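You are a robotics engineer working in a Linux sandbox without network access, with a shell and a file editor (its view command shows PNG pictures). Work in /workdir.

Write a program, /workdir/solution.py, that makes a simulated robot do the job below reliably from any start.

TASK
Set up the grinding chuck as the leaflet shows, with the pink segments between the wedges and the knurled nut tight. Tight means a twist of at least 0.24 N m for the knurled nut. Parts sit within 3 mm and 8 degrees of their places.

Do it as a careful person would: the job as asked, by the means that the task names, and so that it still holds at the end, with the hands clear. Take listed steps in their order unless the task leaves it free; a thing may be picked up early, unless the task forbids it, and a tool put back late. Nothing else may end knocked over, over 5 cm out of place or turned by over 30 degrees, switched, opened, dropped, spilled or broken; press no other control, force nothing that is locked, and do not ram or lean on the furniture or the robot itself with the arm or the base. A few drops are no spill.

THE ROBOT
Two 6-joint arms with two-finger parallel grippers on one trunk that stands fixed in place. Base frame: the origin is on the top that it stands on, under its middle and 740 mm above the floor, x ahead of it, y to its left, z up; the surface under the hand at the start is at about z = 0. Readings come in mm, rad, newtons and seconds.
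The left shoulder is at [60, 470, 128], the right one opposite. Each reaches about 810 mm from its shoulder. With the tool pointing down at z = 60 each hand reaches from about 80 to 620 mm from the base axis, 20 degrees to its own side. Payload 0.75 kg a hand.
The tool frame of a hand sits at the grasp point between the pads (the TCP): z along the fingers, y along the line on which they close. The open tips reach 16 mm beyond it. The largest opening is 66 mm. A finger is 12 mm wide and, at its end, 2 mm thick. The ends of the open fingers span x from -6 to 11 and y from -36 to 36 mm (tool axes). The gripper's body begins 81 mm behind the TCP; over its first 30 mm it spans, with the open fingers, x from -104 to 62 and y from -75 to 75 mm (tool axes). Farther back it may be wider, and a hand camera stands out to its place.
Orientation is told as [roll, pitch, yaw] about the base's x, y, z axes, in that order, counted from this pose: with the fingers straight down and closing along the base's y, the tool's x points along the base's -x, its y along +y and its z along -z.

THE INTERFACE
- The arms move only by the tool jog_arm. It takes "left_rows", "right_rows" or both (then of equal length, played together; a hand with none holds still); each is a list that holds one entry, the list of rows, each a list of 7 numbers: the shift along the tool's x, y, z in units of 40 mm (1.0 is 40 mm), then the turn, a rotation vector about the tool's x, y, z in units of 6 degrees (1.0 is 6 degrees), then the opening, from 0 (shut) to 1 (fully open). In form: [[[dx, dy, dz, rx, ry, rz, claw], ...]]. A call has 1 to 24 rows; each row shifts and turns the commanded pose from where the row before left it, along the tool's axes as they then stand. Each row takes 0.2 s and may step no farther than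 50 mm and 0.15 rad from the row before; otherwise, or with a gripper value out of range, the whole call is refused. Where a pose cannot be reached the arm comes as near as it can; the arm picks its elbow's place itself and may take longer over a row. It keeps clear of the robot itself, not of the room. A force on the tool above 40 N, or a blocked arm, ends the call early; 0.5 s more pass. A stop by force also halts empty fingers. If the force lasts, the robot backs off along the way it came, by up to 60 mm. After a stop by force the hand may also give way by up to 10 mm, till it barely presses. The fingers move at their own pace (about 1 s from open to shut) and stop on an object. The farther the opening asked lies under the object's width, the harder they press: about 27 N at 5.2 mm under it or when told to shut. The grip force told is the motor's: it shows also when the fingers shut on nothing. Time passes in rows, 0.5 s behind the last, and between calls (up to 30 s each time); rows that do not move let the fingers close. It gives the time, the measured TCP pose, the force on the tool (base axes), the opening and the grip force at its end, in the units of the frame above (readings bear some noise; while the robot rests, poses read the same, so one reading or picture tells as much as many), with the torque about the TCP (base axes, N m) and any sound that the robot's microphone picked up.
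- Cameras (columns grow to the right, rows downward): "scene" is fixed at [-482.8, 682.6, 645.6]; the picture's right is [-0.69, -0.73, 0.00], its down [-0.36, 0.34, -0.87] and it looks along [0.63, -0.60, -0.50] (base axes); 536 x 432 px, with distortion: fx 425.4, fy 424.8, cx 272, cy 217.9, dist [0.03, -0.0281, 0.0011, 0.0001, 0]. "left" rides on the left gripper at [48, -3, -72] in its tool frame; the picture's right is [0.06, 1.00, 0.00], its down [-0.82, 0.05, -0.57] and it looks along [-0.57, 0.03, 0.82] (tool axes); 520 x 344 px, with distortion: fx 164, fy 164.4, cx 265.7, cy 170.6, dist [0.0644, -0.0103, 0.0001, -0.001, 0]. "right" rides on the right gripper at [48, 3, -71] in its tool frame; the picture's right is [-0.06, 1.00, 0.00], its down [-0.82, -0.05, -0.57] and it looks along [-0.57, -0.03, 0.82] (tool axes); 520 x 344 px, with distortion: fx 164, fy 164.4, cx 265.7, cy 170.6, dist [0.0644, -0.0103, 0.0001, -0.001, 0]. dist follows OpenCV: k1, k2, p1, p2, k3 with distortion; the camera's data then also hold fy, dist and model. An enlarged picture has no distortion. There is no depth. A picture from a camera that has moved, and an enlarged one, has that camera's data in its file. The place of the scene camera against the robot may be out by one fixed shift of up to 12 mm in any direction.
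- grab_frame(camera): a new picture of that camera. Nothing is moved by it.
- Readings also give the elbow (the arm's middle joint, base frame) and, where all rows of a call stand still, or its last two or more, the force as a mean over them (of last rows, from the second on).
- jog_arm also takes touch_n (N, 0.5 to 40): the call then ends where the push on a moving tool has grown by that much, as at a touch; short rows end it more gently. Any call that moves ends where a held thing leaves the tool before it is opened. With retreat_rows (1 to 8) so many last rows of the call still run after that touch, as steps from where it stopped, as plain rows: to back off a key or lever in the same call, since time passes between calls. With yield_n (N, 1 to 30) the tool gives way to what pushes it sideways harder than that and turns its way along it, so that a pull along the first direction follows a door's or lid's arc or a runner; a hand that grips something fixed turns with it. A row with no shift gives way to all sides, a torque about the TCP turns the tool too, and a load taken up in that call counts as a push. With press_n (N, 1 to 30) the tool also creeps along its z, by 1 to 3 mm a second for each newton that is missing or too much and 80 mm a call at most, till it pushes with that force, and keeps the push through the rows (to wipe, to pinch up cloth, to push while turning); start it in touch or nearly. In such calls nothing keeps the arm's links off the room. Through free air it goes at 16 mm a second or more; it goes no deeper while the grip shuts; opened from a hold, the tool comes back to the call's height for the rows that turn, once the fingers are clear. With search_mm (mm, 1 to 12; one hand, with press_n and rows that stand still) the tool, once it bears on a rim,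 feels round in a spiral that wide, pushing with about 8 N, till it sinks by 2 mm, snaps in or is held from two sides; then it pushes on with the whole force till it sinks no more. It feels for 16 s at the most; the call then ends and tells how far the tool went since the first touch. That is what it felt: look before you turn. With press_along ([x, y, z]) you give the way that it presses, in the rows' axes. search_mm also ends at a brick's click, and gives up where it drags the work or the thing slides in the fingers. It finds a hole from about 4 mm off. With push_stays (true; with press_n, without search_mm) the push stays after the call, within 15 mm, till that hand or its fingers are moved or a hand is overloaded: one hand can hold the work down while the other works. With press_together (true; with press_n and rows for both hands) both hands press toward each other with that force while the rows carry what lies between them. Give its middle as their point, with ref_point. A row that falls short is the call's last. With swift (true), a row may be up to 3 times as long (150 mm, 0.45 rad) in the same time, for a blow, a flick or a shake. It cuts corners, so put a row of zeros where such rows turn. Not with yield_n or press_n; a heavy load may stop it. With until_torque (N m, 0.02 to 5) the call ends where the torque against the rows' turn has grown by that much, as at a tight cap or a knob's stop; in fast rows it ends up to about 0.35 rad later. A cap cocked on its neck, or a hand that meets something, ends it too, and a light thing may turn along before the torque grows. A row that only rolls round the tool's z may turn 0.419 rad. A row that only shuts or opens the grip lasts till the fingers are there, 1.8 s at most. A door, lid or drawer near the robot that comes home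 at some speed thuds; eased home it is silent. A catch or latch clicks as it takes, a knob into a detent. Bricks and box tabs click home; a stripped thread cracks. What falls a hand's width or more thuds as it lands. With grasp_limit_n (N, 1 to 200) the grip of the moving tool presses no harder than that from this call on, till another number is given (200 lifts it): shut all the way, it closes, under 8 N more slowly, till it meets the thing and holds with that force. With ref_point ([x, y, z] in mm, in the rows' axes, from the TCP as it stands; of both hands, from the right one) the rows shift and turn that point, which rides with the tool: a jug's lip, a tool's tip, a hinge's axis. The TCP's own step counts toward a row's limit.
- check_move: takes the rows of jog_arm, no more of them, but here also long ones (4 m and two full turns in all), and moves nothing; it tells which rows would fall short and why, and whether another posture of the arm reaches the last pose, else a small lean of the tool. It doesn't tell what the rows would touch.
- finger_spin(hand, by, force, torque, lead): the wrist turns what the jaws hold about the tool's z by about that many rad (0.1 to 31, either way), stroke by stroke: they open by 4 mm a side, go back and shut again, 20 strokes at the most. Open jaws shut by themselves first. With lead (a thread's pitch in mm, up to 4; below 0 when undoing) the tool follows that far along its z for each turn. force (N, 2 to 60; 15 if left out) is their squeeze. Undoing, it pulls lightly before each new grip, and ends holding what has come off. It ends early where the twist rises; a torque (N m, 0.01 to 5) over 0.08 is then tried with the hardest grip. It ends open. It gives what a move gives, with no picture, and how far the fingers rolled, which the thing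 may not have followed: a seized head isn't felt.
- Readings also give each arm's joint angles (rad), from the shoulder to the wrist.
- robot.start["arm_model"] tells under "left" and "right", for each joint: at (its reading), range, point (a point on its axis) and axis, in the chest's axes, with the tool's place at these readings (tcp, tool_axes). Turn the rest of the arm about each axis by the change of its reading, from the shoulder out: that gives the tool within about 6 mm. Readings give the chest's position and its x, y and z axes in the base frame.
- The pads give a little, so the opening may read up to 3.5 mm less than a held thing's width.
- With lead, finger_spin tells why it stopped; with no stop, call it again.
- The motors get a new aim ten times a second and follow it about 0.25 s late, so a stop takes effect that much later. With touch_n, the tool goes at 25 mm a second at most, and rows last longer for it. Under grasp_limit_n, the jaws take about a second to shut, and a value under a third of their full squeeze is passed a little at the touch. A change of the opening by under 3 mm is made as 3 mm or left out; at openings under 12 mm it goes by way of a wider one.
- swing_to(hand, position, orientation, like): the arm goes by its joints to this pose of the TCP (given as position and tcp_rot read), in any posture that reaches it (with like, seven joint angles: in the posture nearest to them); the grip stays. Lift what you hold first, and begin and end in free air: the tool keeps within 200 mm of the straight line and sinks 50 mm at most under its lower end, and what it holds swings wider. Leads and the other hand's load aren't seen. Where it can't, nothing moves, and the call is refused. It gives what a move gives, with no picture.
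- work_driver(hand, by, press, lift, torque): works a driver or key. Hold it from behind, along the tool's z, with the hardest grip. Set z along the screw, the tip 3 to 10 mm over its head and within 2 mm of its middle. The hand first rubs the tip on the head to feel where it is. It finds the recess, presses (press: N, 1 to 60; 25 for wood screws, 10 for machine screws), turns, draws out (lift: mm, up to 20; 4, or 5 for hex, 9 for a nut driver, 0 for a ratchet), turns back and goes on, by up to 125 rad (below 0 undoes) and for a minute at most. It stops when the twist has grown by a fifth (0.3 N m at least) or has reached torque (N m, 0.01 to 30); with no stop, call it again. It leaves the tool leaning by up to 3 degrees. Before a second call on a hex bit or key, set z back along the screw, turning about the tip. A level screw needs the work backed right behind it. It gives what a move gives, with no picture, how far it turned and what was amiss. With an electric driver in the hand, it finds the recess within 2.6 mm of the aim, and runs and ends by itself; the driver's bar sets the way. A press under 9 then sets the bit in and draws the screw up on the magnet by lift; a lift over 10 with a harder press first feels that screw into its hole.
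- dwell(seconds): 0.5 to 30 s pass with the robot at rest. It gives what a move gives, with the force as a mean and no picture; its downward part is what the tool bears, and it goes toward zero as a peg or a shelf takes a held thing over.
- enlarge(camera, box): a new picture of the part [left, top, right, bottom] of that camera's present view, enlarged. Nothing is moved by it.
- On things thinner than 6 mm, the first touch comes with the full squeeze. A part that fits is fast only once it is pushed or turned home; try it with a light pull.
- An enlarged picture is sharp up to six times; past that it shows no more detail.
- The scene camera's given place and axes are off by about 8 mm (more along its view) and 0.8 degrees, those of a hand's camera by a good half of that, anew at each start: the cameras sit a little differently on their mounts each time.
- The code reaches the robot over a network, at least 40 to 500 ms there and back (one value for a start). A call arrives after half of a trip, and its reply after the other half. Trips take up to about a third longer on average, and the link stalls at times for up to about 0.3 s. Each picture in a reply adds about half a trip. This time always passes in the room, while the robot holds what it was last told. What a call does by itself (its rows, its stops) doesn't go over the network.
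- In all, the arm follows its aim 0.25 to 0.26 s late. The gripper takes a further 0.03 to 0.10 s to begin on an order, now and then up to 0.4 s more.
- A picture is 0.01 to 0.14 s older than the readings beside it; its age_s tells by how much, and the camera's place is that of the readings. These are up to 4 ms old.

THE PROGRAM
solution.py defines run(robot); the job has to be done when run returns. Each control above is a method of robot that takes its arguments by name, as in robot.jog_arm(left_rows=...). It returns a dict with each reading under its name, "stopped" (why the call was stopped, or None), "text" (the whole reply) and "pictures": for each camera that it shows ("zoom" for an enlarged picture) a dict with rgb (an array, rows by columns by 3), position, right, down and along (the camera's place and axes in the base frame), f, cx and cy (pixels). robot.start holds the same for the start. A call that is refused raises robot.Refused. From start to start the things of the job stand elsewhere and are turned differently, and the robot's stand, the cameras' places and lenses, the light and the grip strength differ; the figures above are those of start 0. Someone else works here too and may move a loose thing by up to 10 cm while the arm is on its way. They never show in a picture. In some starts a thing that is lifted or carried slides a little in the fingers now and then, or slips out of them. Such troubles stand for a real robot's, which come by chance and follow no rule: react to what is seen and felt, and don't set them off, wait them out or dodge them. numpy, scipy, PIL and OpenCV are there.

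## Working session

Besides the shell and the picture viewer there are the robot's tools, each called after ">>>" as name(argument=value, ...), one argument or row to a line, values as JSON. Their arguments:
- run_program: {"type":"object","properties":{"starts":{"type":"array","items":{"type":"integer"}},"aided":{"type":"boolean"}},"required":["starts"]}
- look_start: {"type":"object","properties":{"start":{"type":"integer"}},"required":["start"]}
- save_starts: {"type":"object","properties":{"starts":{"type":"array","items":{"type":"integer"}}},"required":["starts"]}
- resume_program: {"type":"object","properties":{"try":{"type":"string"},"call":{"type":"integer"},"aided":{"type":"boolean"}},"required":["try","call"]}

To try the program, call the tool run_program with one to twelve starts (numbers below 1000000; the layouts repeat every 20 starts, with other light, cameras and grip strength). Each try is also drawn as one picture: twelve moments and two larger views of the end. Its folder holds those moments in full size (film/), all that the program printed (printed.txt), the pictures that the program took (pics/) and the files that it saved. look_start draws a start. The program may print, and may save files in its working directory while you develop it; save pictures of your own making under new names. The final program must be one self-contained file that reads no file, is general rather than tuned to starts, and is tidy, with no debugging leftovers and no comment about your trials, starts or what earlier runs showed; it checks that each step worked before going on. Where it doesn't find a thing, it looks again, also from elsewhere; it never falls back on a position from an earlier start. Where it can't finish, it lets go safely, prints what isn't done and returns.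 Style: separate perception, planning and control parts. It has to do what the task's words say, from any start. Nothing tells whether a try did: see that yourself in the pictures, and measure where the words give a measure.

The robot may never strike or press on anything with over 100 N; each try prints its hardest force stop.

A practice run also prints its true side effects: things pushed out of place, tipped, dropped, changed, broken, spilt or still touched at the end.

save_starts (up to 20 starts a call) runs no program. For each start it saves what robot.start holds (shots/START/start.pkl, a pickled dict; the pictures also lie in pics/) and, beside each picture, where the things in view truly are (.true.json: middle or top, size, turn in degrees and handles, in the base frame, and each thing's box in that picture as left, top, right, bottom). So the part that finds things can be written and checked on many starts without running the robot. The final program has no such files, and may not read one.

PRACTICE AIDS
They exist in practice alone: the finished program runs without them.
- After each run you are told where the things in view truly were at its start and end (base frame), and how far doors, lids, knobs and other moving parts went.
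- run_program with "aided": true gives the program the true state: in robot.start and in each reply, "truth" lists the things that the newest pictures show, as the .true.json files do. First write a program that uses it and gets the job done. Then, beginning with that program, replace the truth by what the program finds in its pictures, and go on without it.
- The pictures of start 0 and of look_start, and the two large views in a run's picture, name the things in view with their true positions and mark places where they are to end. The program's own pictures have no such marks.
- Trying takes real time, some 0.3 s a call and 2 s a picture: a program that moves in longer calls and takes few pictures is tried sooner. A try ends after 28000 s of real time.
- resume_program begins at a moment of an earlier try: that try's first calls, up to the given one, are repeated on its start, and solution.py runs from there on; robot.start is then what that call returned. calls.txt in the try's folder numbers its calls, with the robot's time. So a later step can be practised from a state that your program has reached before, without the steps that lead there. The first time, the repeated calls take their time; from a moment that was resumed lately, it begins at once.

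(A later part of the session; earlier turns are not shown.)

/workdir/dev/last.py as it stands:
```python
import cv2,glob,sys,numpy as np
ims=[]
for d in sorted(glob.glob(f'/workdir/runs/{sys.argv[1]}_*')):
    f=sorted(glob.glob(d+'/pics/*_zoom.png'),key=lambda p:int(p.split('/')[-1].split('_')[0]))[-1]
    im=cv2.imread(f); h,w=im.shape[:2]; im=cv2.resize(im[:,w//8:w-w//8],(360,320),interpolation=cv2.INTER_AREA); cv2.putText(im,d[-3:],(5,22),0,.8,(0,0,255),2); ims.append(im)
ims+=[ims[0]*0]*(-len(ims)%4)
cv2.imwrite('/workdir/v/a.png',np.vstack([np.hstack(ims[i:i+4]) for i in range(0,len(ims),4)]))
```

>>> run_program(
  starts=[60000,60021,60042,60063,60084,60105,60126,60147,60168,60189],
)

```text
start 60000: the program ran to its end; ended at 999 s after 737 calls; force stops 0; side effects: none; picture: runs/055_start60000/film.png
truly, at the start (base frame, mm): steel wedge middle [3.0, -108.0, 11.0], turned 8.0 degrees; grinding segment middle [169.0, 212.0, 32.0], turned -5.0 degrees; steel wedge middle [0.0, -244.0, 11.0], turned 33.0 degrees; grinding segment middle [171.0, 145.0, 32.0], turned 30.0 degrees; steel wedge middle [62.0, -207.0, 11.0], turned 2.0 degrees; grinding segment middle [14.0, 334.0, 32.0], turned -24.0 degrees; steel wedge middle [138.0, -119.0, 11.0], turned -20.0 degrees; grinding segment middle [75.0, 155.0, 32.0], turned 63.0 degrees; steel wedge middle [12.0, -163.0, 11.0], turned 6.0 degrees; grinding segment middle [6.0, 172.0, 32.0], turned -8.0 degrees; steel wedge middle [52.0, -283.0, 11.0], turned -43.0 degrees; grinding segment middle [75.0, 259.0, 32.0], turned 155.0 degrees; star clamp middle [279.0, 314.0, 8.0], turned -19.0 degrees; thick washer middle [210.0, -120.0, 4.0], turned 77.0 degrees; knurled nut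 middle [201.0, -247.0, 8.0], turned -118.0 degrees; leaflet middle [375.0, -31.0, 133.0], turned -92.0 degrees
truly, at the end (base frame, mm): steel wedge middle [216.0, 30.0, 25.0], turned 31.0 degrees; grinding segment middle [194.0, -52.0, 46.0], turned -60.0 degrees; steel wedge middle [165.0, 60.0, 25.0], turned 90.0 degrees; grinding segment middle [134.0, 51.0, 46.0], turned 120.0 degrees; steel wedge middle [165.0, -60.0, 25.0], turned -90.0 degrees; grinding segment middle [225.0, -1.0, 46.0], turned 0.0 degrees; steel wedge middle [217.0, -30.0, 25.0], turned -29.0 degrees; grinding segment middle [194.0, 52.0, 46.0], turned 60.0 degrees; steel wedge middle [113.0, 30.0, 25.0], turned 150.0 degrees; grinding segment middle [134.0, -51.0, 46.0], turned -120.0 degrees; steel wedge middle [113.0, -30.0, 25.0], turned -149.0 degrees; grinding segment middle [105.0, 0.0, 46.0], turned 180.0 degrees; star clamp middle [165.0, -1.0, 44.0], turned -90.0 degrees; knurled nut middle [165.0, 0.0, 67.0], turned -6.0 degrees; leaflet middle [375.0, -31.0, 133.0], turned -92.0 degrees; chuck body middle [165.0, 0.0, 34.0], turned -90.0 degrees
Trying again: the steel wedge is not where it was.

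start 60021: the program ran to its end; ended at 1009 s after 736 calls; force stops 0; side effects: none; picture: runs/055_start60021/film.png
truly, at the start (base frame, mm): grinding segment middle [160.0, 134.0, 32.0], turned 19.0 degrees; steel wedge middle [187.0, -215.0, 11.0], turned -12.0 degrees; grinding segment middle [45.0, 116.0, 32.0], turned 2.0 degrees; steel wedge middle [45.0, -332.0, 11.0], turned 36.0 degrees; grinding segment middle [33.0, 320.0, 32.0], turned -68.0 degrees; steel wedge middle [192.0, -164.0, 11.0], turned 142.0 degrees; grinding segment middle [105.0, 179.0, 32.0], turned -23.0 degrees; steel wedge middle [196.0, -271.0, 11.0], turned 13.0 degrees; grinding segment middle [43.0, 262.0, 32.0], turned 115.0 degrees; steel wedge middle [204.0, -338.0, 11.0], turned 19.0 degrees; grinding segment middle [110.0, 344.0, 32.0], turned -117.0 degrees; star clamp middle [247.0, 347.0, 8.0], turned -14.0 degrees; thick washer middle [256.0, -141.0, 4.0], turned 59.0 degrees; knurled nut middle [292.0, -280.0, 8.0], turned -110.0 degrees; leaflet middle [392.0, 1.0, 133.0], turned -91.0 degrees
truly, at the end (base frame, mm): steel wedge middle [217.0, 30.0, 25.0], turned 30.0 degrees; grinding segment middle [195.0, 51.0, 46.0], turned 60.0 degrees; steel wedge middle [165.0, 60.0, 25.0], turned 90.0 degrees; grinding segment middle [135.0, 51.0, 46.0], turned 120.0 degrees; steel wedge middle [217.0, -30.0, 25.0], turned -30.0 degrees; grinding segment middle [195.0, -52.0, 46.0], turned -61.0 degrees; steel wedge middle [113.0, 30.0, 25.0], turned 149.0 degrees; grinding segment middle [135.0, -52.0, 46.0], turned -120.0 degrees; steel wedge middle [165.0, -60.0, 25.0], turned -90.0 degrees; grinding segment middle [106.0, 0.0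, 46.0], turned 180.0 degrees; steel wedge middle [113.0, -30.0, 25.0], turned -150.0 degrees; grinding segment middle [224.0, 0.0, 46.0], turned 0.0 degrees; star clamp middle [165.0, 0.0, 44.0], turned -90.0 degrees; knurled nut middle [165.0, 0.0, 67.0], turned -30.0 degrees; punch case middle [25.0, -695.0, 9.0], turned -2.0 degrees; chuck body middle [165.0, 0.0, 34.0], turned -90.0 degrees
Trying again: the steel wedge is not where it was.

start 60042: the program ran to its end; ended at 1073 s after 672 calls; force stops 0; side effects: none; picture: runs/055_start60042/film.png
truly, at the start (base frame, mm): steel wedge middle [31.0, -162.0, 11.0], turned -7.0 degrees; grinding segment middle [27.0, 138.0, 32.0], turned 28.0 degrees; steel wedge middle [82.0, -206.0, 11.0], turned -16.0 degrees; grinding segment middle [23.0, 206.0, 32.0], turned -9.0 degrees; steel wedge middle [86.0, -261.0, 11.0], turned 3.0 degrees; grinding segment middle [48.0, 339.0, 32.0], turned -15.0 degrees; steel wedge middle [203.0, -129.0, 11.0], turned -22.0 degrees; grinding segment middle [215.0, 147.0, 32.0], turned -35.0 degrees; steel wedge middle [130.0, -230.0, 11.0], turned -33.0 degrees; grinding segment middle [161.0, 191.0, 32.0], turned -20.0 degrees; steel wedge middle [112.0, -318.0, 11.0], turned -27.0 degrees; grinding segment middle [139.0, 259.0, 32.0], turned -82.0 degrees; star clamp middle [257.0, 308.0, 8.0], turned 161.0 degrees; thick washer middle [139.0, -129.0, 4.0], turned -36.0 degrees; knurled nut middle [213.0, -241.0, 8.0], turned -69.0 degrees; leaflet middle [376.0, -49.0, 133.0], turned -87.0 degrees
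truly, at the end (base frame, mm): steel wedge middle [114.0, 30.0, 25.0], turned 150.0 degrees; grinding segment middle [195.0, -52.0, 46.0], turned -60.0 degrees; steel wedge middle [217.0, -30.0, 25.0], turned -30.0 degrees; grinding segment middle [136.0, 52.0, 46.0], turned 120.0 degrees; steel wedge middle [165.0, -60.0, 25.0], turned -90.0 degrees; grinding segment middle [225.0, 0.0, 46.0], turned 0.0 degrees; steel wedge middle [113.0, -30.0, 25.0], turned -150.0 degrees; grinding segment middle [135.0, -51.0, 46.0], turned -120.0 degrees; steel wedge middle [165.0, 60.0, 25.0], turned 90.0 degrees; grinding segment middle [195.0, 51.0, 46.0], turned 60.0 degrees; steel wedge middle [217.0, 30.0, 25.0], turned 30.0 degrees; grinding segment middle [105.0, 1.0, 46.0], turned 180.0 degrees; star clamp middle [165.0, 0.0, 44.0], turned 90.0 degrees; knurled nut middle [165.0, 0.0, 67.0], turned 36.0 degrees; leaflet middle [376.0, -49.0, 133.0], turned -87.0 degrees; punch case middle [25.0, -695.0, 9.0], turned -2.0 degrees

start 60063: the program ran to its end; ended at 1016 s after 835 calls; force stops 0; side effects: none; picture: runs/055_start60063/film.png
truly, at the start (base frame, mm): steel wedge middle [55.0, -144.0, 11.0], turned -160.0 degrees; grinding segment middle [170.0, 174.0, 32.0], turned 32.0 degrees; steel wedge middle [75.0, -236.0, 11.0], turned 115.0 degrees; grinding segment middle [9.0, 208.0, 32.0], turned 23.0 degrees; steel wedge middle [21.0, -283.0, 11.0], turned 5.0 degrees; grinding segment middle [134.0, 349.0, 32.0], turned -32.0 degrees; steel wedge middle [139.0, -169.0, 11.0], turned 35.0 degrees; grinding segment middle [18.0, 104.0, 32.0], turned -41.0 degrees; steel wedge middle [198.0, -276.0, 11.0], turned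 -1.0 degrees; grinding segment middle [104.0, 181.0, 32.0], turned -8.0 degrees; steel wedge middle [200.0, -325.0, 11.0], turned 2.0 degrees; grinding segment middle [-11.0, 282.0, 32.0], turned -20.0 degrees; star clamp middle [309.0, 345.0, 8.0], turned 99.0 degrees; thick washer middle [-12.0, -88.0, 4.0], turned 11.0 degrees; knurled nut middle [222.0, -189.0, 8.0], turned -87.0 degrees
truly, at the end (base frame, mm): steel wedge middle [113.0, -30.0, 25.0], turned -150.0 degrees; grinding segment middle [135.0, 52.0, 46.0], turned 121.0 degrees; steel wedge middle [113.0, 29.0, 25.0], turned 150.0 degrees; grinding segment middle [194.0, 50.0, 46.0], turned 60.0 degrees; steel wedge middle [165.0, -60.0, 25.0], turned -90.0 degrees; grinding segment middle [225.0, -1.0, 46.0], turned 0.0 degrees; steel wedge middle [217.0, 30.0, 25.0], turned 30.0 degrees; grinding segment middle [105.0, -1.0, 46.0], turned -180.0 degrees; steel wedge middle [165.0, 59.0, 25.0], turned 90.0 degrees; grinding segment middle [195.0, -52.0, 46.0], turned -60.0 degrees; steel wedge middle [216.0, -31.0, 25.0], turned -30.0 degrees; grinding segment middle [136.0, -51.0, 46.0], turned -120.0 degrees; star clamp middle [165.0, -1.0, 44.0], turned 30.0 degrees; knurled nut middle [165.0, 0.0, 67.0], turned 18.0 degrees; leaflet middle [372.0, 2.0, 133.0], turned -90.0 degrees; chuck body middle [165.0, 0.0, 34.0], turned -90.0 degrees

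start 60084: the program ran to its end; ended at 1038 s after 813 calls; force stops 0; side effects: none; picture: runs/055_start60084/film.png
truly, at the start (base frame, mm): steel wedge middle [165.0, -215.0, 11.0], turned 0.0 degrees; grinding segment middle [41.0, 147.0, 32.0], turned 115.0 degrees; steel wedge middle [63.0, -181.0, 11.0], turned -2.0 degrees; grinding segment middle [11.0, 257.0, 32.0], turned -3.0 degrees; steel wedge middle [-1.0, -192.0, 11.0], turned 35.0 degrees; grinding segment middle [67.0, 331.0, 10.0], turned 135.0 degrees; steel wedge middle [226.0, -190.0, 11.0], turned -21.0 degrees; grinding segment middle [164.0, 218.0, 32.0], turned -26.0 degrees; steel wedge middle [124.0, -231.0, 11.0], turned -20.0 degrees; grinding segment middle [77.0, 242.0, 32.0], turned -35.0 degrees; steel wedge middle [31.0, -291.0, 11.0], turned -129.0 degrees; grinding segment middle [138.0, 305.0, 32.0], turned -9.0 degrees; star clamp middle [245.0, 376.0, 8.0], turned -103.0 degrees; thick washer middle [133.0, 143.0, 4.0], turned 27.0 degrees; knurled nut middle [226.0, -276.0, 8.0], turned -2.0 degrees
truly, at the end (base frame, mm): steel wedge middle [114.0, 30.0, 25.0], turned 151.0 degrees; grinding segment middle [106.0, 0.0, 46.0], turned 180.0 degrees; steel wedge middle [165.0, -60.0, 25.0], turned -90.0 degrees; grinding segment middle [136.0, -52.0, 46.0], turned -120.0 degrees; steel wedge middle [165.0, 60.0, 25.0], turned 90.0 degrees; grinding segment middle [225.0, 1.0, 46.0], turned 0.0 degrees; steel wedge middle [216.0, -30.0, 25.0], turned -30.0 degrees; grinding segment middle [195.0, 51.0, 46.0], turned 60.0 degrees; steel wedge middle [217.0, 30.0, 25.0], turned 30.0 degrees; grinding segment middle [194.0, -51.0, 46.0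], turned -60.0 degrees; steel wedge middle [113.0, -30.0, 25.0], turned -150.0 degrees; grinding segment middle [135.0, 53.0, 46.0], turned 120.0 degrees; star clamp middle [165.0, 1.0, 44.0], turned -150.0 degrees; knurled nut middle [165.0, 0.0, 67.0], turned 22.0 degrees; leaflet middle [363.0, -74.0, 133.0], turned -90.0 degrees; chuck body middle [165.0, 0.0, 34.0], turned -90.0 degrees

start 60105: the program ran to its end; ended at 982 s after 765 calls; force stops 0; side effects: none; picture: runs/055_start60105/film.png
truly, at the start (base frame, mm): steel wedge middle [39.0, -145.0, 11.0], turned -11.0 degrees; grinding segment middle [-3.0, 112.0, 32.0], turned 26.0 degrees; steel wedge middle [61.0, -210.0, 11.0], turned 19.0 degrees; grinding segment middle [167.0, 268.0, 32.0], turned 11.0 degrees; steel wedge middle [-23.0, -192.0, 11.0], turned -2.0 degrees; grinding segment middle [-3.0, 227.0, 32.0], turned -20.0 degrees; steel wedge middle [154.0, -112.0, 11.0], turned -15.0 degrees; grinding segment middle [81.0, 122.0, 32.0], turned -46.0 degrees; steel wedge middle [122.0, -222.0, 11.0], turned -14.0 degrees; grinding segment middle [76.0, 237.0, 32.0], turned -84.0 degrees; steel wedge middle [152.0, -341.0, 11.0], turned -6.0 degrees; grinding segment middle [17.0, 292.0, 32.0], turned -157.0 degrees; star clamp middle [295.0, 320.0, 8.0], turned 116.0 degrees; thick washer middle [11.0, -253.0, 4.0], turned 117.0 degrees; knurled nut middle [213.0, -241.0, 8.0], turned -71.0 degrees; leaflet middle [378.0, -114.0, 133.0], turned -87.0 degrees
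truly, at the end (base frame, mm): steel wedge middle [165.0, 60.0, 25.0], turned 90.0 degrees; grinding segment middle [195.0, -52.0, 46.0], turned -60.0 degrees; steel wedge middle [165.0, -60.0, 25.0], turned -90.0 degrees; grinding segment middle [195.0, 51.0, 46.0], turned 60.0 degrees; steel wedge middle [217.0, 30.0, 25.0], turned 30.0 degrees; grinding segment middle [136.0, 52.0, 46.0], turned 120.0 degrees; steel wedge middle [113.0, 30.0, 25.0], turned 150.0 degrees; grinding segment middle [225.0, 1.0, 46.0], turned 0.0 degrees; steel wedge middle [113.0, -30.0, 25.0], turned -150.0 degrees; grinding segment middle [136.0, -51.0, 46.0], turned -120.0 degrees; steel wedge middle [217.0, -30.0, 25.0], turned -31.0 degrees; grinding segment middle [105.0, 0.0, 46.0], turned 180.0 degrees; star clamp middle [165.0, -1.0, 44.0], turned 30.0 degrees; knurled nut middle [165.0, 0.0, 67.0], turned 1.0 degrees; leaflet middle [378.0, -114.0, 133.0], turned -87.0 degrees; chuck body middle [165.0, 0.0, 34.0], turned -90.0 degrees
Trying again: the right arm stopped in row 5 (right hand): the held thing left the tool.

start 60126: the program ran to its end; ended at 1239 s after 856 calls; force stops 0; side effects: none; picture: runs/055_start60126/film.png
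truly, at the start (base frame, mm): steel wedge middle [27.0, -79.0, 11.0], turned 97.0 degrees; grinding segment middle [32.0, 132.0, 32.0], turned 20.0 degrees; steel wedge middle [6.0, -164.0, 11.0], turned 62.0 degrees; grinding segment middle [30.0, 243.0, 32.0], turned -19.0 degrees; steel wedge middle [-8.0, -291.0, 11.0], turned 32.0 degrees; grinding segment middle [2.0, 308.0, 32.0], turned 18.0 degrees; steel wedge middle [74.0, -144.0, 11.0], turned 20.0 degrees; grinding segment middle [91.0, 127.0, 32.0], turned -22.0 degrees; steel wedge middle [141.0, -231.0, 11.0], turned 121.0 degrees; grinding segment middle [150.0, 137.0, 32.0], turned -25.0 degrees; steel wedge middle [131.0, -287.0, 11.0], turned 3.0 degrees; grinding segment middle [74.0, 201.0, 32.0], turned -4.0 degrees; star clamp middle [200.0, 263.0, 8.0], turned 72.0 degrees; thick washer middle [370.0, -266.0, 4.0], turned -14.0 degrees; knurled nut middle [243.0, -222.0, 8.0], turned -105.0 degrees; leaflet middle [391.0, 17.0, 133.0], turned -91.0 degrees
truly, at the end (base frame, mm): steel wedge middle [217.0, 30.0, 25.0], turned 30.0 degrees; grinding segment middle [196.0, -52.0, 46.0], turned -60.0 degrees; steel wedge middle [114.0, 30.0, 25.0], turned 150.0 degrees; grinding segment middle [136.0, 52.0, 46.0], turned 120.0 degrees; steel wedge middle [165.0, -60.0, 25.0], turned -91.0 degrees; grinding segment middle [225.0, 0.0, 46.0], turned -1.0 degrees; steel wedge middle [165.0, 60.0, 25.0], turned 90.0 degrees; grinding segment middle [195.0, 51.0, 46.0], turned 60.0 degrees; steel wedge middle [113.0, -30.0, 25.0], turned -151.0 degrees; grinding segment middle [105.0, 0.0, 46.0], turned -180.0 degrees; steel wedge middle [217.0, -30.0, 25.0], turned -30.0 degrees; grinding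 segment middle [135.0, -52.0, 46.0], turned -120.0 degrees; star clamp middle [165.0, 0.0, 44.0], turned 30.0 degrees; knurled nut middle [165.0, 0.0, 67.0], turned -7.0 degrees; leaflet middle [391.0, 17.0, 133.0], turned -91.0 degrees; chuck body middle [165.0, 0.0, 34.0], turned -90.0 degrees

start 60147: the program ran to its end; ended at 899 s after 695 calls; force stops 0; side effects: none; picture: runs/055_start60147/film.png
truly, at the start (base frame, mm): steel wedge middle [41.0, -89.0, 11.0], turned 85.0 degrees; grinding segment middle [20.0, 120.0, 32.0], turned -12.0 degrees; steel wedge middle [80.0, -159.0, 11.0], turned 17.0 degrees; grinding segment middle [148.0, 140.0, 32.0], turned 1.0 degrees; steel wedge middle [48.0, -288.0, 11.0], turned -14.0 degrees; grinding segment middle [22.0, 289.0, 32.0], turned 21.0 degrees; steel wedge middle [157.0, -167.0, 11.0], turned 46.0 degrees; grinding segment middle [96.0, 131.0, 32.0], turned -16.0 degrees; steel wedge middle [89.0, -228.0, 11.0], turned -11.0 degrees; grinding segment middle [212.0, 184.0, 32.0], turned -32.0 degrees; steel wedge middle [222.0, -223.0, 11.0], turned -45.0 degrees; grinding segment middle [4.0, 226.0, 32.0], turned -10.0 degrees; star clamp middle [224.0, 327.0, 8.0], turned 45.0 degrees; thick washer middle [-9.0, -227.0, 4.0], turned 22.0 degrees; knurled nut middle [187.0, -281.0, 8.0], turned 141.0 degrees; leaflet middle [371.0, -43.0, 133.0], turned -91.0 degrees
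truly, at the end (base frame, mm): steel wedge middle [217.0, -31.0, 25.0], turned -30.0 degrees; grinding segment middle [225.0, -1.0, 46.0], turned 0.0 degrees; steel wedge middle [165.0, 59.0, 25.0], turned 90.0 degrees; grinding segment middle [195.0, -52.0, 46.0], turned -60.0 degrees; steel wedge middle [165.0, -60.0, 25.0], turned -90.0 degrees; grinding segment middle [194.0, 51.0, 46.0], turned 60.0 degrees; steel wedge middle [113.0, 29.0, 25.0], turned 151.0 degrees; grinding segment middle [135.0, -53.0, 46.0], turned -120.0 degrees; steel wedge middle [113.0, -31.0, 25.0], turned -149.0 degrees; grinding segment middle [105.0, -1.0, 46.0], turned -180.0 degrees; steel wedge middle [217.0, 29.0, 25.0], turned 30.0 degrees; grinding segment middle [135.0, 52.0, 46.0], turned 120.0 degrees; star clamp middle [165.0, 0.0, 44.0], turned 30.0 degrees; knurled nut middle [165.0, -1.0, 67.0], turned -110.0 degrees; leaflet middle [371.0, -43.0, 133.0], turned -91.0 degrees; chuck body middle [165.0, -1.0, 34.0], turned -90.0 degrees

start 60168: the program ran to its end; ended at 1007 s after 793 calls; force stops 0; side effects: none; picture: runs/055_start60168/film.png
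truly, at the start (base frame, mm): steel wedge middle [38.0, -181.0, 11.0], turned 157.0 degrees; grinding segment middle [-10.0, 97.0, 32.0], turned -165.0 degrees; steel wedge middle [71.0, -249.0, 11.0], turned -9.0 degrees; grinding segment middle [146.0, 113.0, 32.0], turned -4.0 degrees; steel wedge middle [190.0, -350.0, 11.0], turned -17.0 degrees; grinding segment middle [36.0, 171.0, 32.0], turned 21.0 degrees; steel wedge middle [95.0, -178.0, 11.0], turned -15.0 degrees; grinding segment middle [64.0, 95.0, 32.0], turned -36.0 degrees; steel wedge middle [236.0, -180.0, 11.0], turned -14.0 degrees; grinding segment middle [191.0, 85.0, 32.0], turned 7.0 degrees; steel wedge middle [65.0, -315.0, 11.0], turned 26.0 degrees; grinding segment middle [136.0, 233.0, 32.0], turned 0.0 degrees; star clamp middle [228.0, 302.0, 8.0], turned -95.0 degrees; thick washer middle [130.0, -338.0, 4.0], turned -64.0 degrees; knurled nut middle [185.0, -247.0, 8.0], turned -73.0 degrees; leaflet middle [372.0, -67.0, 133.0], turned -88.0 degrees
truly, at the end (base frame, mm): steel wedge middle [113.0, -20.0, 25.0], turned 151.0 degrees; grinding segment middle [225.0, -50.0, 46.0], turned 0.0 degrees; steel wedge middle [165.0, 10.0, 25.0], turned 90.0 degrees; grinding segment middle [194.0, -103.0, 46.0], turned -61.0 degrees; steel wedge middle [165.0, -110.0, 25.0], turned -90.0 degrees; grinding segment middle [194.0, 1.0, 46.0], turned 60.0 degrees; steel wedge middle [113.0, -79.0, 25.0], turned -150.0 degrees; grinding segment middle [105.0, -50.0, 46.0], turned -180.0 degrees; steel wedge middle [217.0, -20.0, 25.0], turned 29.0 degrees; grinding segment middle [136.0, -101.0, 46.0], turned -120.0 degrees; steel wedge middle [217.0, -80.0, 25.0], turned -30.0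 degrees; grinding segment middle [136.0, 3.0, 46.0], turned 120.0 degrees; star clamp middle [165.0, -51.0, 44.0], turned -150.0 degrees; knurled nut middle [165.0, -50.0, 67.0], turned 33.0 degrees; leaflet middle [372.0, -67.0, 133.0], turned -88.0 degrees; chuck body middle [165.0, -50.0, 34.0], turned -90.0 degrees

start 60189: the program ran to its end; ended at 1412 s after 833 calls; force stops 0; side effects: none; picture: runs/055_start60189/film.png
truly, at the start (base frame, mm): steel wedge middle [60.0, -152.0, 11.0], turned 92.0 degrees; grinding segment middle [4.0, 124.0, 32.0], turned 27.0 degrees; steel wedge middle [22.0, -202.0, 11.0], turned 6.0 degrees; grinding segment middle [18.0, 222.0, 32.0], turned 8.0 degrees; steel wedge middle [174.0, -337.0, 11.0], turned -3.0 degrees; grinding segment middle [21.0, 325.0, 32.0], turned -1.0 degrees; steel wedge middle [138.0, -156.0, 11.0], turned -48.0 degrees; steel wedge middle [115.0, -208.0, 11.0], turned 14.0 degrees; grinding segment middle [174.0, 120.0, 32.0], turned -3.0 degrees; steel wedge middle [178.0, -242.0, 11.0], turned -43.0 degrees; grinding segment middle [148.0, 332.0, 32.0], turned -24.0 degrees; star clamp middle [274.0, 323.0, 8.0], turned -31.0 degrees; thick washer middle [-12.0, -88.0, 4.0], turned -165.0 degrees; knurled nut middle [217.0, -132.0, 8.0], turned -125.0 degrees
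truly, at the end (base frame, mm): steel wedge middle [114.0, 30.0, 25.0], turned 150.0 degrees; grinding segment middle [107.0, 0.0, 46.0], turned 180.0 degrees; steel wedge middle [165.0, -60.0, 25.0], turned -90.0 degrees; grinding segment middle [136.0, 52.0, 46.0], turned 120.0 degrees; steel wedge middle [165.0, 60.0, 25.0], turned 90.0 degrees; grinding segment middle [195.0, -51.0, 46.0], turned -60.0 degrees; steel wedge middle [113.0, -30.0, 25.0], turned -150.0 degrees; grinding segment middle [136.0, -53.0, 46.0], turned -119.0 degrees; steel wedge middle [217.0, 30.0, 25.0], turned 30.0 degrees; grinding segment middle [196.0, 51.0, 46.0], turned 60.0 degrees; steel wedge middle [217.0, -30.0, 25.0], turned -30.0 degrees; grinding segment middle [225.0, 0.0, 46.0], turned 0.0 degrees; star clamp middle [165.0, 0.0, 44.0], turned -91.0 degrees; knurled nut middle [165.0, 0.0, 67.0], turned -36.0 degrees; leaflet middle [372.0, -10.0, 133.0], turned -92.0 degrees; chuck body middle [165.0, 0.0, 34.0], turned -90.0 degrees
Trying again: the steel wedge is not where it was.
Trying again: the thick washer is not where it was.
Trying again: the thick washer is not where it was.
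Trying again: the thick washer is not where it was.
```

```bash
cd /workdir && for d in runs/055_*; do echo "== $d"; cat $d/printed.txt | tail -5; grep -i "finger_spin" $d/calls.txt | tail -3 | cut -c1-260; done; python3 dev/last.py 055
```

```text
== runs/055_start60000
Trying again: the steel wedge is not where it was.
== runs/055_start60021
Trying again: the steel wedge is not where it was.
== runs/055_start60042
== runs/055_start60063
== runs/055_start60084
== runs/055_start60105
Trying again: the right arm stopped in row 5 (right hand): the held thing left the tool.
== runs/055_start60126
== runs/055_start60147
== runs/055_start60168
== runs/055_start60189
Trying again: the steel wedge is not where it was.
Trying again: the thick washer is not where it was.
Trying again: the thick washer is not where it was.
Trying again: the thick washer is not where it was.
```

```bash
cd /workdir && sed -n 700,1180p solution.py
```

```text
                    break
                cv2.circle(patch, seed, int(1.5 * depth) + 1, 0, -1)
                near = {colour: cv2.getRectSubPix(shares[colour], (int(3 * depth),) * 2, seed).mean() for colour in colours}
                kinds = [kind for kind in KINDS if near.get(kind.colour, 0) > 0.1
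                         and shot.on_plane(picture, seed, 0.6 * kind.height)[0] > TABLE_EDGE]
                kind, result = identify(shot, picture, share, np.array(seed, float), kinds, strays, blockers)
                if kind:
                    patch &= 1 - cv2.dilate(picture.silhouette(apply(to_camera @ result.pose, kind.solid.triangles)), np.ones((7, 7)))
                    if shot.sees(apply(result.pose, kind.solid.corners)).mean() > 0.75:
                        found.append((kind, result))
    return found


def patch_of(share):
    return cv2.morphologyEx((share > 0.5).astype(np.uint8), cv2.MORPH_CLOSE, np.ones((5, 5)))


def depth_in(mask):
    return cv2.distanceTransform(mask.astype(np.uint8), cv2.DIST_L2, 3)


def identify(shot, picture, share, seed, kinds, strays, blockers):
    """Which of these kinds the patch round a seed pixel is, and its fit: standing, else fallen, else, of strays, propped."""
    best = (0.68, None, None)
    for handicap, tries, ways in ((0, 5, {k: k.standing for k in kinds}), (0.06, 5, {k: k.fallen for k in kinds}),
                                  (0.1, 12, {k: k.propped for k in kinds if k in strays})):
        for kind, rests in ways.items():
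            guesses = outline_guesses(shot, picture, share, seed, kind, rests)
            if guesses and guesses[0][0] > 0.32:
                merit = guesses[0][0]
                result = fit_loose_part([shot], kind, [T for m, T in guesses[:tries] if m > merit - 0.12], blockers)
                best = max(best, (result.score + 0.5 * merit - handicap, kind, result), key=lambda entry: entry[0])
        if best[0] > 0.88:
            break
    return best[1:]


def fit_any_way(shots, kind, T, blockers):
    """The fit, in shots from several sides, of a part that is about where T has it but may lie quite otherwise."""
    best = fit_loose_part(shots, kind, [T], blockers)
    if best.score > 0.62 and kind.lies_flat(T):
        return best
    guesses = [pose(apply(T, kind.middle) - apply(rest, kind.middle)) @ rest for rest in kind.propped]
    rough = sorted((fit(shots, kind.solid, guess, doubt(10, 10, 10, 15, 15, 15), (25, 14, 8)) for guess in guesses), key=lambda f: -f.score)
    rival = fit_loose_part(shots, kind, [f.pose for f in rough[:12]], blockers)
    return rival if rival.score > best.score + 0.03 else best


# ---------------------------------------------------------------- kinematics and calibration

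JOINTS = [0, 1, 3, 4, 5, 6]


class Chain:
    """An arm's kinematics as its motors read them."""

    def __init__(self, start, side):
        model, chest = start["arm_model"][side], np.round(start["chest position"])
        self.rest, self.limits = np.array(model["at"])[JOINTS], np.array(model["range"])[JOINTS]
        self.pivots, self.axes = np.array(model["point"])[JOINTS] + chest, unit(np.array(model["axis"])[JOINTS])
        self.mirror = np.sign(self.axes[0, 2])
        self.tool = pose(model["tcp"] + chest, squared(np.array(model["tool_axes"]).T))

    def links(self, joints):
        R, p, pivots, axes = np.eye(3), np.zeros(3), [], []
        for pivot, axis, angle in zip(self.pivots, self.axes, joints - self.rest):
            pivots.append(R @ pivot + p)
            axes.append(R @ axis)
            R = R @ turn(axis * angle)
            p = pivots[-1] - R @ pivot
        return pose(p, R) @ self.tool, np.array(pivots), np.array(axes)

    def forward(self, joints):
        return self.links(joints)[0]

    def jacobian(self, joints):
        T, pivots, axes = self.links(joints)
        return T, np.vstack([np.cross(axes, T[:3, 3] - pivots).T, axes.T])

    def inverse(self, target, joints):
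        """Joint angles for a tool pose, found from a posture near it; None if there are none."""
        for _ in range(40):
            T, J = self.jacobian(joints)
            error = untwist(inv(T) @ target).reshape(2, 3) @ T[:3, :3].T
            step = np.linalg.lstsq(J, error.ravel(), rcond=None)[0]
            joints = joints + step * min(1, 0.4 / max(np.abs(step).max(), 1e-9))
            if np.abs(step).max() < 1e-5:
                return joints
        return None

    def allows(self, joints, margin=0.08):
        return joints is not None and (joints > self.limits[:, 0] + margin).all() and (joints < self.limits[:, 1] - margin).all()

    def posture(self, target):
        """Elbow-up joint angles for a tool pose, with the wrist roll inside its range."""
        wrist = apply(target, np.array([0, 0, -200.0])) - self.pivots[1]
        upper, fore = (complex(np.hypot(*d[:2]) * np.sign(d[0]), d[2]) for d in np.diff(self.pivots[[1, 2, 4]], axis=0))
        span = complex(np.hypot(*wrist[:2]), wrist[2])
        rise = np.arccos(np.clip((abs(upper) ** 2 + abs(span) ** 2 - abs(fore) ** 2) / (2 * abs(upper * span)), -1, 1))
        elbow = abs(upper) * np.exp(1j * (np.angle(span) + rise))
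        lean, bend = self.rest[1:3] + np.angle([upper / elbow, fore / upper * elbow / (span - elbow)])
        guess = np.array([self.mirror * np.arctan2(wrist[1], wrist[0]), lean, bend, 0, np.pi - lean - bend, 0])
        offset = inv(self.forward(guess)) @ target
        guess[5] = self.mirror * np.arctan2(offset[1, 0], offset[0, 0])
        joints = self.inverse(target, guess)
        if joints is not None:
            joints[5] = (joints[5] + np.pi) % (2 * np.pi) - np.pi
        return joints


class Calibration:
    """Where an arm's hand and camera truly are: a shifted base, joint offsets and a shifted camera."""

    SIGMA = np.r_[[2.0] * 3, 0.015, 0.01, 0.008, 0.045, 0.03, 0.045, [6.0] * 3, [0.012] * 3]

    def __init__(self, chain, nominal_mount):
        self.chain, self.nominal_mount, self.values = chain, nominal_mount, np.zeros(15)
        self.chuck_sights, self.finger_sights = [], []

    @property
    def mount(self):
        return self.nominal_mount @ twist(self.values[9:])

    def hand(self, joints):
        return pose(self.values[:3]) @ self.chain.forward(joints + self.values[3:9])

    def joints(self, hand, near=None):
        target = pose(-self.values[:3]) @ hand
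        joints = self.chain.posture(target) if near is None else self.chain.inverse(target, near + self.values[3:9])
        return None if joints is None else joints - self.values[3:9]

    @staticmethod
    def sight(shot, found, floor):
        """A fit as the camera saw it, with a matrix that turns a pose error into standard deviations."""
        covariance = np.linalg.inv(found.information + doubt(*[50] * 6)) + np.linalg.inv(floor)
        return shot.joints, inv(shot.camera) @ found.pose, np.linalg.cholesky(np.linalg.inv(covariance)).T

    def misses(self, chuck):
        mount = self.mount
        return ([scale @ untwist(inv(self.hand(joints) @ mount @ seen) @ chuck) for joints, seen, scale in self.chuck_sights]
                + [scale @ untwist(inv(mount @ seen)) for _, seen, scale in self.finger_sights])


def adjust(calibrations, chuck):
    """Make the arms' calibrations and the chuck's place on the table agree with all sights; gives that place."""
    def residuals(x):
        rows = []
        for calibration, values in zip(calibrations, x[3:].reshape(len(calibrations), -1)):
            calibration.values = values
            rows += calibration.misses(yawed(x[2], [x[0], x[1], 0]))
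        return np.array(rows)

    x = np.concatenate([chuck[:2, 3], [yaw_of(chuck)], *(c.values for c in calibrations)])
    sigma = np.concatenate([[100, 100, 30], *[Calibration.SIGMA] * len(calibrations)])
    for _ in range(4):
        now = residuals(x)
        J = np.array([residuals(x + step) - now for step in np.diag(1e-5 * sigma)]) / 1e-5
        weights = np.ones((len(now), 1))
        for _ in range(8):
            A = (J * weights).reshape(len(x), -1)
            step = np.linalg.solve(A @ J.reshape(len(x), -1).T + np.eye(len(x)), -A @ now.ravel() - np.r_[0, 0, 0, (x / sigma)[3:]])
            weights = 1 / (1 + ((now + np.tensordot(step, J, 1)) ** 2).sum(1, keepdims=True) / 25)
        x = x + step * sigma
        if np.abs(step).max() < 0.1:
            break
    residuals(x)
    return yawed(x[2], [x[0], x[1], 0])


# ------------------------------------------------------------------------------------ planning

ROOMY = 10.0


class Obstacle:
    """The convex hull of some points, grown by a margin."""

    def __init__(self, corners, margin=0.0):
        corners = corners.reshape(-1, 3)
        planes = np.unique(ConvexHull(corners).equations.round(3), axis=0)
        self.normals, self.offsets = planes[:, :3].T, planes[:, 3] - margin
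        self.low, self.high = corners.min(0) - margin - 2 * ROOMY, corners.max(0) + margin + 2 * ROOMY


def room(obstacles, balls):
    """The least distance from obstacles to balls (x, y, z, radius), up to ROOMY."""
    least, low, high = ROOMY, balls[:, :3].min(0), balls[:, :3].max(0)
    for o in obstacles:
        if (low < o.high).all() and (high > o.low).all():
            near = balls[((balls[:, :3] > o.low) & (balls[:, :3] < o.high)).all(1)]
            least = ((near[:, :3] @ o.normals + o.offsets).max(1) - near[:, 3]).min(initial=least)
    return least


def box_balls(box, step, radius):
    sides = [np.linspace(a, b, int((b - a) / step) + 2) for a, b in zip(box[::2], box[1::2])]
    points = np.stack(np.meshgrid(*sides), -1).reshape(-1, 3)
    points = points[((points == box[::2]) | (points == box[1::2])).any(1)]
    return np.c_[points, np.full(len(points), radius)]


def finger_balls():
    rings = [(-1.65 - 0.354 * h, 8.45 + 0.196 * h, 0, 1.6 + 0.46 * h, TIP - h, 0.1 * h) for h in range(0, 60, 4)]
    rings += [(-22, 28, 0, 32, z, 5) for z in range(-45, -85, -8)]
    return np.vstack([box_balls(np.array([*ring[:5], ring[4]]), 8, ring[5]) for ring in rings])


FINGER = np.unique(finger_balls(), axis=0)
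PALM = np.vstack([box_balls(np.array(box), 12, 5) for box in (
    (-28, 28, -75, 75, -102, -80), (-104, -28, -25, 25, -142, -100), (28, 62, -10, 12, -90, -66), (-30, 30, -30, 30, -230, -100))])
ROBOT = [Obstacle(loft, 4) for loft in ROBOT_LOFTS]


def hand_balls(gap):
    finger = FINGER + [0, gap / 2, 0, 0]
    return np.vstack([PALM, finger, finger * [1, -1, 1, 1]])


def moved(T, balls):
    return np.c_[apply(T, balls[:, :3]), balls[:, 3]]


class Part:
    """A part that lies somewhere; seat is the number of its place on the chuck once it is there."""

    def __init__(self, kind, T, seat=None):
        lowest = apply(T, kind.solid.corners)[:, 2].min()
        T = raised(T, -lowest) if lowest < 7 else T
        self.kind, self.pose, self.seat = kind, T, seat
        self.triangles, self.middle = apply(T, kind.solid.triangles), apply(T, kind.middle)
        self.obstacle = Obstacle(apply(T, kind.solid.corners))

    def matches(self, T):
        """Whether the part at another pose would take nearly the same room."""
        corners = apply(T, self.kind.solid.corners)
        return (corners @ self.obstacle.normals + self.obstacle.offsets).max() < 4

    def top_over(self, T):
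        """A pose moved up or down onto the part's top; None where that is steep or too near its edge."""
        normals, offsets = self.obstacle.normals, self.obstacle.offsets
        upward = normals[2] > 0.01
        T = raised(T, (-(T[:3, 3] @ normals + offsets)[upward] / normals[2, upward]).min())
        return T if ((T[:3, 3] - 4 * UP) @ normals + offsets).max() < -3 else None

    def views(self):
        """Its pose, and that of the same part upside down if it is alike at both ends."""
        return [self.pose] + [self.pose @ self.kind.flip] * (self.kind is not STAR)


class World:
    """What is known to be on the table.

    setbacks are the (arm, hand pose, weight) of moves that failed; slack is how far the fingers may be planned to brush things.
    """

    def __init__(self):
        self.chuck, self.leaflet, self.slack = None, None, 0
        self.parts, self.furniture, self.chuck_body, self.setbacks = [], [], [], []

    def furnish(self, chuck, leaflet):
        """Put chuck and leaflet in their places; what is on the chuck goes along."""
        self.parts = self.loose() + [Part(p.kind, chuck @ p.kind.seats[p.seat], p.seat) for p in self.seated()]
        self.chuck, self.leaflet = chuck, leaflet
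        self.chuck_body = [Obstacle(apply(chuck, column(78, 23)))]
        self.furniture = [Obstacle(apply(chuck, column(5, 68))), Obstacle(apply(leaflet, LEAFLET.corners), 8), Obstacle(WINDOW)]

    def loose(self, kind=None):
        return [p for p in self.parts if p.seat is None and kind in (None, p.kind)]

    def seated(self, kind=None):
        return [p for p in self.parts if p.seat is not None and kind in (None, p.kind)]

    def forget(self, part):
        self.parts = [p for p in self.parts if p is not part]

    def free_seats(self, kind):
        return sorted(set(range(len(kind.seats))) - {p.seat for p in self.seated(kind)})

    def next_kind(self):
        """The first kind of which a part is still to be put in; with the star on, those under it are out of reach."""
        return next((kind for kind in KINDS[2 * bool(self.seated(STAR)):] if self.free_seats(kind)), None)

    def missing(self):
        return [kind for kind in KINDS if len(self.loose(kind)) < len(self.free_seats(kind))]

    def in_chuck(self, points):
        """Whether any of these points lies well inside the chuck's steel."""
        x, y, z = apply(inv(self.chuck), points).T
        return ((np.hypot(x, y) < 72) & (z < 8)).any()

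    def faces_near(self, T, skip=None):
        """The triangles of the parts that may hide what is at a pose."""
        return np.vstack([NO_TRIANGLES] + [p.triangles for p in self.parts if p is not skip and apart(p.pose, T) < 110])

    def known_faces(self):
        fixed = [ROBOT_FACES, apply(self.leaflet, LEAFLET.triangles), apply(self.chuck, STUD_FACES)]
        return np.vstack(fixed + [p.triangles for p in self.parts])

    def assembly(self, skip=None):
        """The chuck with what is on it, in its own frame."""
        return Group([(CHUCK, pose())] + [(p.kind.solid, inv(self.chuck) @ p.pose) for p in self.seated() if p is not skip])

    def room(self, arm, joints, balls, skip=None, firmness=1):
        """The room round a hand; that to the table and the chuck, whose places are sure, counts firmness times."""
        true, read = moved(arm.calibration.hand(joints), balls), moved(arm.chain.forward(joints), balls)
        firm = min((true[:, 2] - true[:, 3]).min(), room(self.chuck_body + [p.obstacle for p in self.seated() if p is not skip], true))
        return min(firmness * (firm + self.slack), room(ROBOT, read) + 4,
                   room(ROBOT + self.furniture + [p.obstacle for p in self.loose() if p is not skip], true) + self.slack)

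    def setback(self, arm, hand):
        """The extra cost of a hand pose at which the arm has failed; it grows fast with the number of failures."""
        return 2 * sum(weight for other, T, weight in self.setbacks
                       if other is arm and np.linalg.norm((T - hand)[:3, 3]) < 4 and angle_between(T, hand) < 5) ** 2


class Grasp:
    """A hand pose in a part's frame: the pads touch at contact and close along the y axis of frame, tilted about it.

    The fingertips reach beyond contact by depth.
    """

    def __init__(self, contact, frame, tilt, width, cost=0.0, pad=3.4, depth=5):
        self.contact, self.width, self.cost = np.array(contact), width, cost
        self.hand = pose(contact) @ frame @ pitched(tilt) @ pose([-pad, 0, depth - TIP])


TILTS = (0, *(sign * tilt for tilt in (12, 24, 35, 45, 55, 67, 78, 90, 102, 114) for sign in (1, -1)))


def block_grasps(height, aside, edge, width, extra=0):
    """By the inner and outer face, in their middle or aside; else by the two outer edges; else by the tapered sides."""
    ways = ((-0.25, 0, 90, 20.5, 0), (-0.3, aside, 90, 20.3, 10), (-0.3, -aside, 90, 20.3, 10),
            (edge, 0, 0, width, 14), (-3, 0, 0, width - 3, 25))
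    return [Grasp([x, y, height], hand_down([0, 0, 0], yaw + flip), tilt, across, cost + extra)
            for x, y, yaw, across, cost in ways for flip in (0, 180) for tilt in TILTS]


def stray_wedge_grasps():
    """For a wedge that lies: by top and bottom; and, where it lies deep, with the very fingertips."""
    ends, faces = [pitched(90) @ yawed(yaw) for yaw in (90, -90)], [hand_down([0, 0, 0], yaw) for yaw in (90, -90)]
    ways = ((ends, 22, 15, 5), (ends, 22, 35, -1), (faces, 20.5, 35, -1), (ends, 22, 55, -6), (faces, 20.5, 55, -6))
    return [Grasp(WEDGE.middle, frame, tilt, width, cost, depth=depth)
            for frames, width, cost, depth in ways for frame in frames for tilt in range(0, 360, 15)]


def ring_grasps(height, width, tilts, pad=3.4):
    return [Grasp(UP * height, hand_down([0, 0, 0], yaw), tilt, width, pad=pad) for yaw in range(0, 360, 30) for tilt in tilts]


GRASPS = {WEDGE: block_grasps(17, 6, 8.4, 30) + stray_wedge_grasps(),
          SEGMENT: block_grasps(44, 9, 7, 41) + block_grasps(56, 9, 7, 41, extra=40),
          STAR: ring_grasps(11.5, 30, TILTS[:5]), WASHER: ring_grasps(7.2, 24, TILTS[:11]), NUT: ring_grasps(8.5, 32, TILTS[:11], pad=0)}
PICK_PLAY, RELEASE_PLAY = 14, 10


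def straight_up(arm, joints, height):
    """Joint waypoints from a posture towards that with the hand this much higher, as far as the arm can go."""
    hand, path = arm.calibration.hand(joints), [joints]
    for rise in np.linspace(0, height, int(abs(height) / 25) + 2)[1:]:
        joints = arm.calibration.joints(raised(hand, rise), joints)
        if not arm.chain.allows(joints):
            break
        path.append(joints)
    return path


def lean_cost(hand):
    return 0.075 * lean_of(hand) + 0.002 * lean_of(hand) ** 2


def awkwardness(world, arm, hand, width, play, skip):
    """The cost of coming straight down to a hand pose, the fingers wider than a part by play; infinite where there is no room."""
    joints = arm.calibration.joints(hand) if lean_of(hand) < 68 and arm.sign * hand[1, 3] > -140 else None
    if not arm.chain.allows(joints, 0.2):
        return np.inf
    balls = hand_balls(width + play)
    least = world.room(arm, joints, np.vstack([balls, hand_balls(width)[len(PALM):]]), skip, 10)
    path = straight_up(arm, joints, 70) if least > 0 else []
    if len(path) < 4:
        return np.inf
    least = min(least, *(world.room(arm, q, balls, skip, 10) for q in path[1:]))
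    strain = lean_cost(hand) + 0.5 * joints[5] ** 2 + 0.2 * max(0, -arm.sign * hand[1, 3] - 60) + 50 * max(0, 0.9 - joints[2])
    return np.inf if least < 0 else 0.3 * (9 - min(9, least)) ** 2 + strain + world.setback(arm, hand)


class Transfer:
    """One arm's job of taking a part, seen as lying at start, to a goal pose; seat is None for a goal on the table."""

    def __init__(self, cost, arm, part, start, grasp, seat, goal):
        self.cost, self.arm, self.part, self.start = cost, arm, part, start
        self.grasp, self.seat, self.goal = grasp, seat, goal


def cheapest_transfer(world, arms, parts, goals, most_lean=68):
    """The best way to take any of the parts, all of one kind, to any of the (cost, seat, pose) goals; None if there is none.

    The goals differ only in place and yaw.
    """
    best, some_goal = Transfer(np.inf, *[None] * 6), goals[0][2]
    grasps = [(g.cost + lean_cost(some_goal @ g.hand), g) for g in GRASPS[parts[0].kind] if lean_of(some_goal @ g.hand) < most_lean]
    for (bound, grasp), arm in itertools.product(sorted(grasps, key=lambda entry: entry[0]), arms):
        options = [(awkwardness(world, arm, T @ grasp.hand, grasp.width, PICK_PLAY, p) + (arm.sign * T[1, 3] < 0) * 20, p, T)
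                   for p in parts for T in p.views() if bound + lean_cost(T @ grasp.hand) < best.cost]
        cost, part, start = min(options, key=lambda option: option[0], default=(np.inf, None, None))
        for total, seat, goal in goals:
            if total + cost + bound < best.cost:
                total += cost + grasp.cost + awkwardness(world, arm, goal @ grasp.hand, grasp.width, RELEASE_PLAY, part)
                if total < best.cost:
                    best = Transfer(total, arm, part, start, grasp, seat, goal)
    return best if best.arm else None


def seat_goals(world, kind):
    """The free seats; the cramped ones beside the robot's post are to be filled first, while there is a choice of parts."""
    turns = range(0, 360, {0: 90, 60: 60, 360: 360}[kind.repeat])
    seats = [(seat, world.chuck @ kind.seats[seat]) for seat in world.free_seats(kind)]
    seats.sort(key=lambda entry: apart(entry[1], pose()))
    return [(2 * rank, seat, T @ yawed(a)) for rank, (seat, T) in enumerate(seats) for a in turns]


def clearances(world, T, skip):
    """How far a place is from the two nearest of the chuck, the robot's post and the loose parts."""
    others = [(p.pose, p.kind.radius) for p in world.loose() if p is not skip] + [(world.chuck, 78), (pose(), 50)]
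    return np.minimum(110, sorted(apart(T, other) - radius for other, radius in others)[:2])


def free_spot(world, side, near, skip):
    """The roomiest place on the table to the left (side 1) or right (-1) of the chuck, preferably near a pose."""
    spots = [pose([x, side * y, 0]) for x in range(100, 221, 20) for y in range(120, 301, 20)]
    return max(spots, key=lambda T: clearances(world, T, skip)[0] - 0.02 * apart(T, near))


def to_seat(world, arms, parts, most_lean):
    return cheapest_transfer(world, arms, parts, seat_goals(world, parts[0].kind), 1 if parts[0].kind is NUT else most_lean)


def to_table(world, arms, part, rest, sequel):
    """The best way to put a part at a free spot, resting like rest, counting the transfer that sequel plans from there."""
    spot = free_spot(world, 1 if part.middle[1] > world.chuck[1, 3] else -1, part.pose, part)
    there = [Part(part.kind, spot @ yawed(yaw) @ rest) for yaw in range(0, 360 if part.kind.repeat == 360 else 1, 45)]
    goals = [(onward.cost, None, onward.part.pose) for onward in map(sequel, there) if onward]
    return cheapest_transfer(world, arms, [part], goals) if goals else None


def stand_up(world, arms, part):
    return to_table(world, arms, part, pose(), lambda there: to_seat(world, arms, [there], 15))


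def lay_out(world, arms, part):
    """Move a part that cannot be stood up from where it lies to where it can."""
    rests = sorted(part.kind.lying, key=lambda rest: -max(rest[2, :3] @ T[2, :3] for T in part.views()))
    return next(filter(None, (to_table(world, arms, part, rest, lambda there: stand_up(world, arms, there)) for rest in rests)), None)


def set_down_pose(world, arm, kind, held):
    """A pose on the table in which to leave a held part: upright if possible, else lying, else as it hangs."""
    spot = free_spot(world, arm.sign, arm.hand, None)
    rests = [(0, pose()), (60, resting(kind.solid, held[2, :3]))]
    rests += [(30, rest @ flip) for rest in kind.lying for flip in (pose(), kind.flip)]
    options = [(cost, spot @ yawed(yaw) @ rest) for cost, rest in rests for yaw in range(0, 360, 45)]
    return min(options, key=lambda o: o[0] + awkwardness(world, arm, o[1] @ inv(held), arm.gap, RELEASE_PLAY, None))[1]


class Shove:
    """One arm's job of sliding a part over the table with its fingertips, from one hand pose to another.

    They push it from behind, or, aimed deeper than its top by press, they drag it.
    """

    HANDS = [Grasp([0, 0, 0], yawed(side) @ pitched(lean) @ hand_down([0, 0, 0], yaw - side), 0, gap, cost, depth=0)
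             for lean, side in [(0, 0), *itertools.product((15, 30, 45), range(0, 360, 90))]
             for yaw, gap, cost in ((0, 12, 0), (180, 12, 0), (90, 0, 8), (-90, 0, 8))]

    def __init__(self, cost, arm, part, grasp, path, press):
        self.cost, self.arm, self.part, self.gap, self.press = cost, arm, part, grasp.width, press
        self.start, self.end = path[0] @ grasp.hand, path[-1] @ grasp.hand


def free_runs(obstacles, part, way):
    """The lengths, of a few, by which a part can slide this way without getting deeper into anything."""
    points = apply(part.pose, part.kind.solid.points[::3])
```

```bash
cd /workdir && ls runs/055_start60000; tail -22 runs/055_start60000/calls.txt | cut -c1-220
```

```text
calls.txt
film
film.png
pics
printed.txt
solution.py
716 968.0 s jog_arm
717 969.0 s jog_arm
718 970.0 s jog_arm
719 970.8 s jog_arm
720 971.7 s jog_arm
721 972.5 s jog_arm
722 973.4 s jog_arm
723 974.3 s jog_arm
724 975.2 s jog_arm
725 976.0 s jog_arm
726 977.0 s jog_arm
727 977.9 s jog_arm
728 978.7 s jog_arm
729 979.6 s jog_arm
730 980.8 s jog_arm
731 982.9 s jog_arm
732 983.8 s swing_to
733 989.1 s jog_arm
734 989.2 s enlarge
735 995.6 s jog_arm
736 996.9 s jog_arm
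737 999.0 s jog_arm
```

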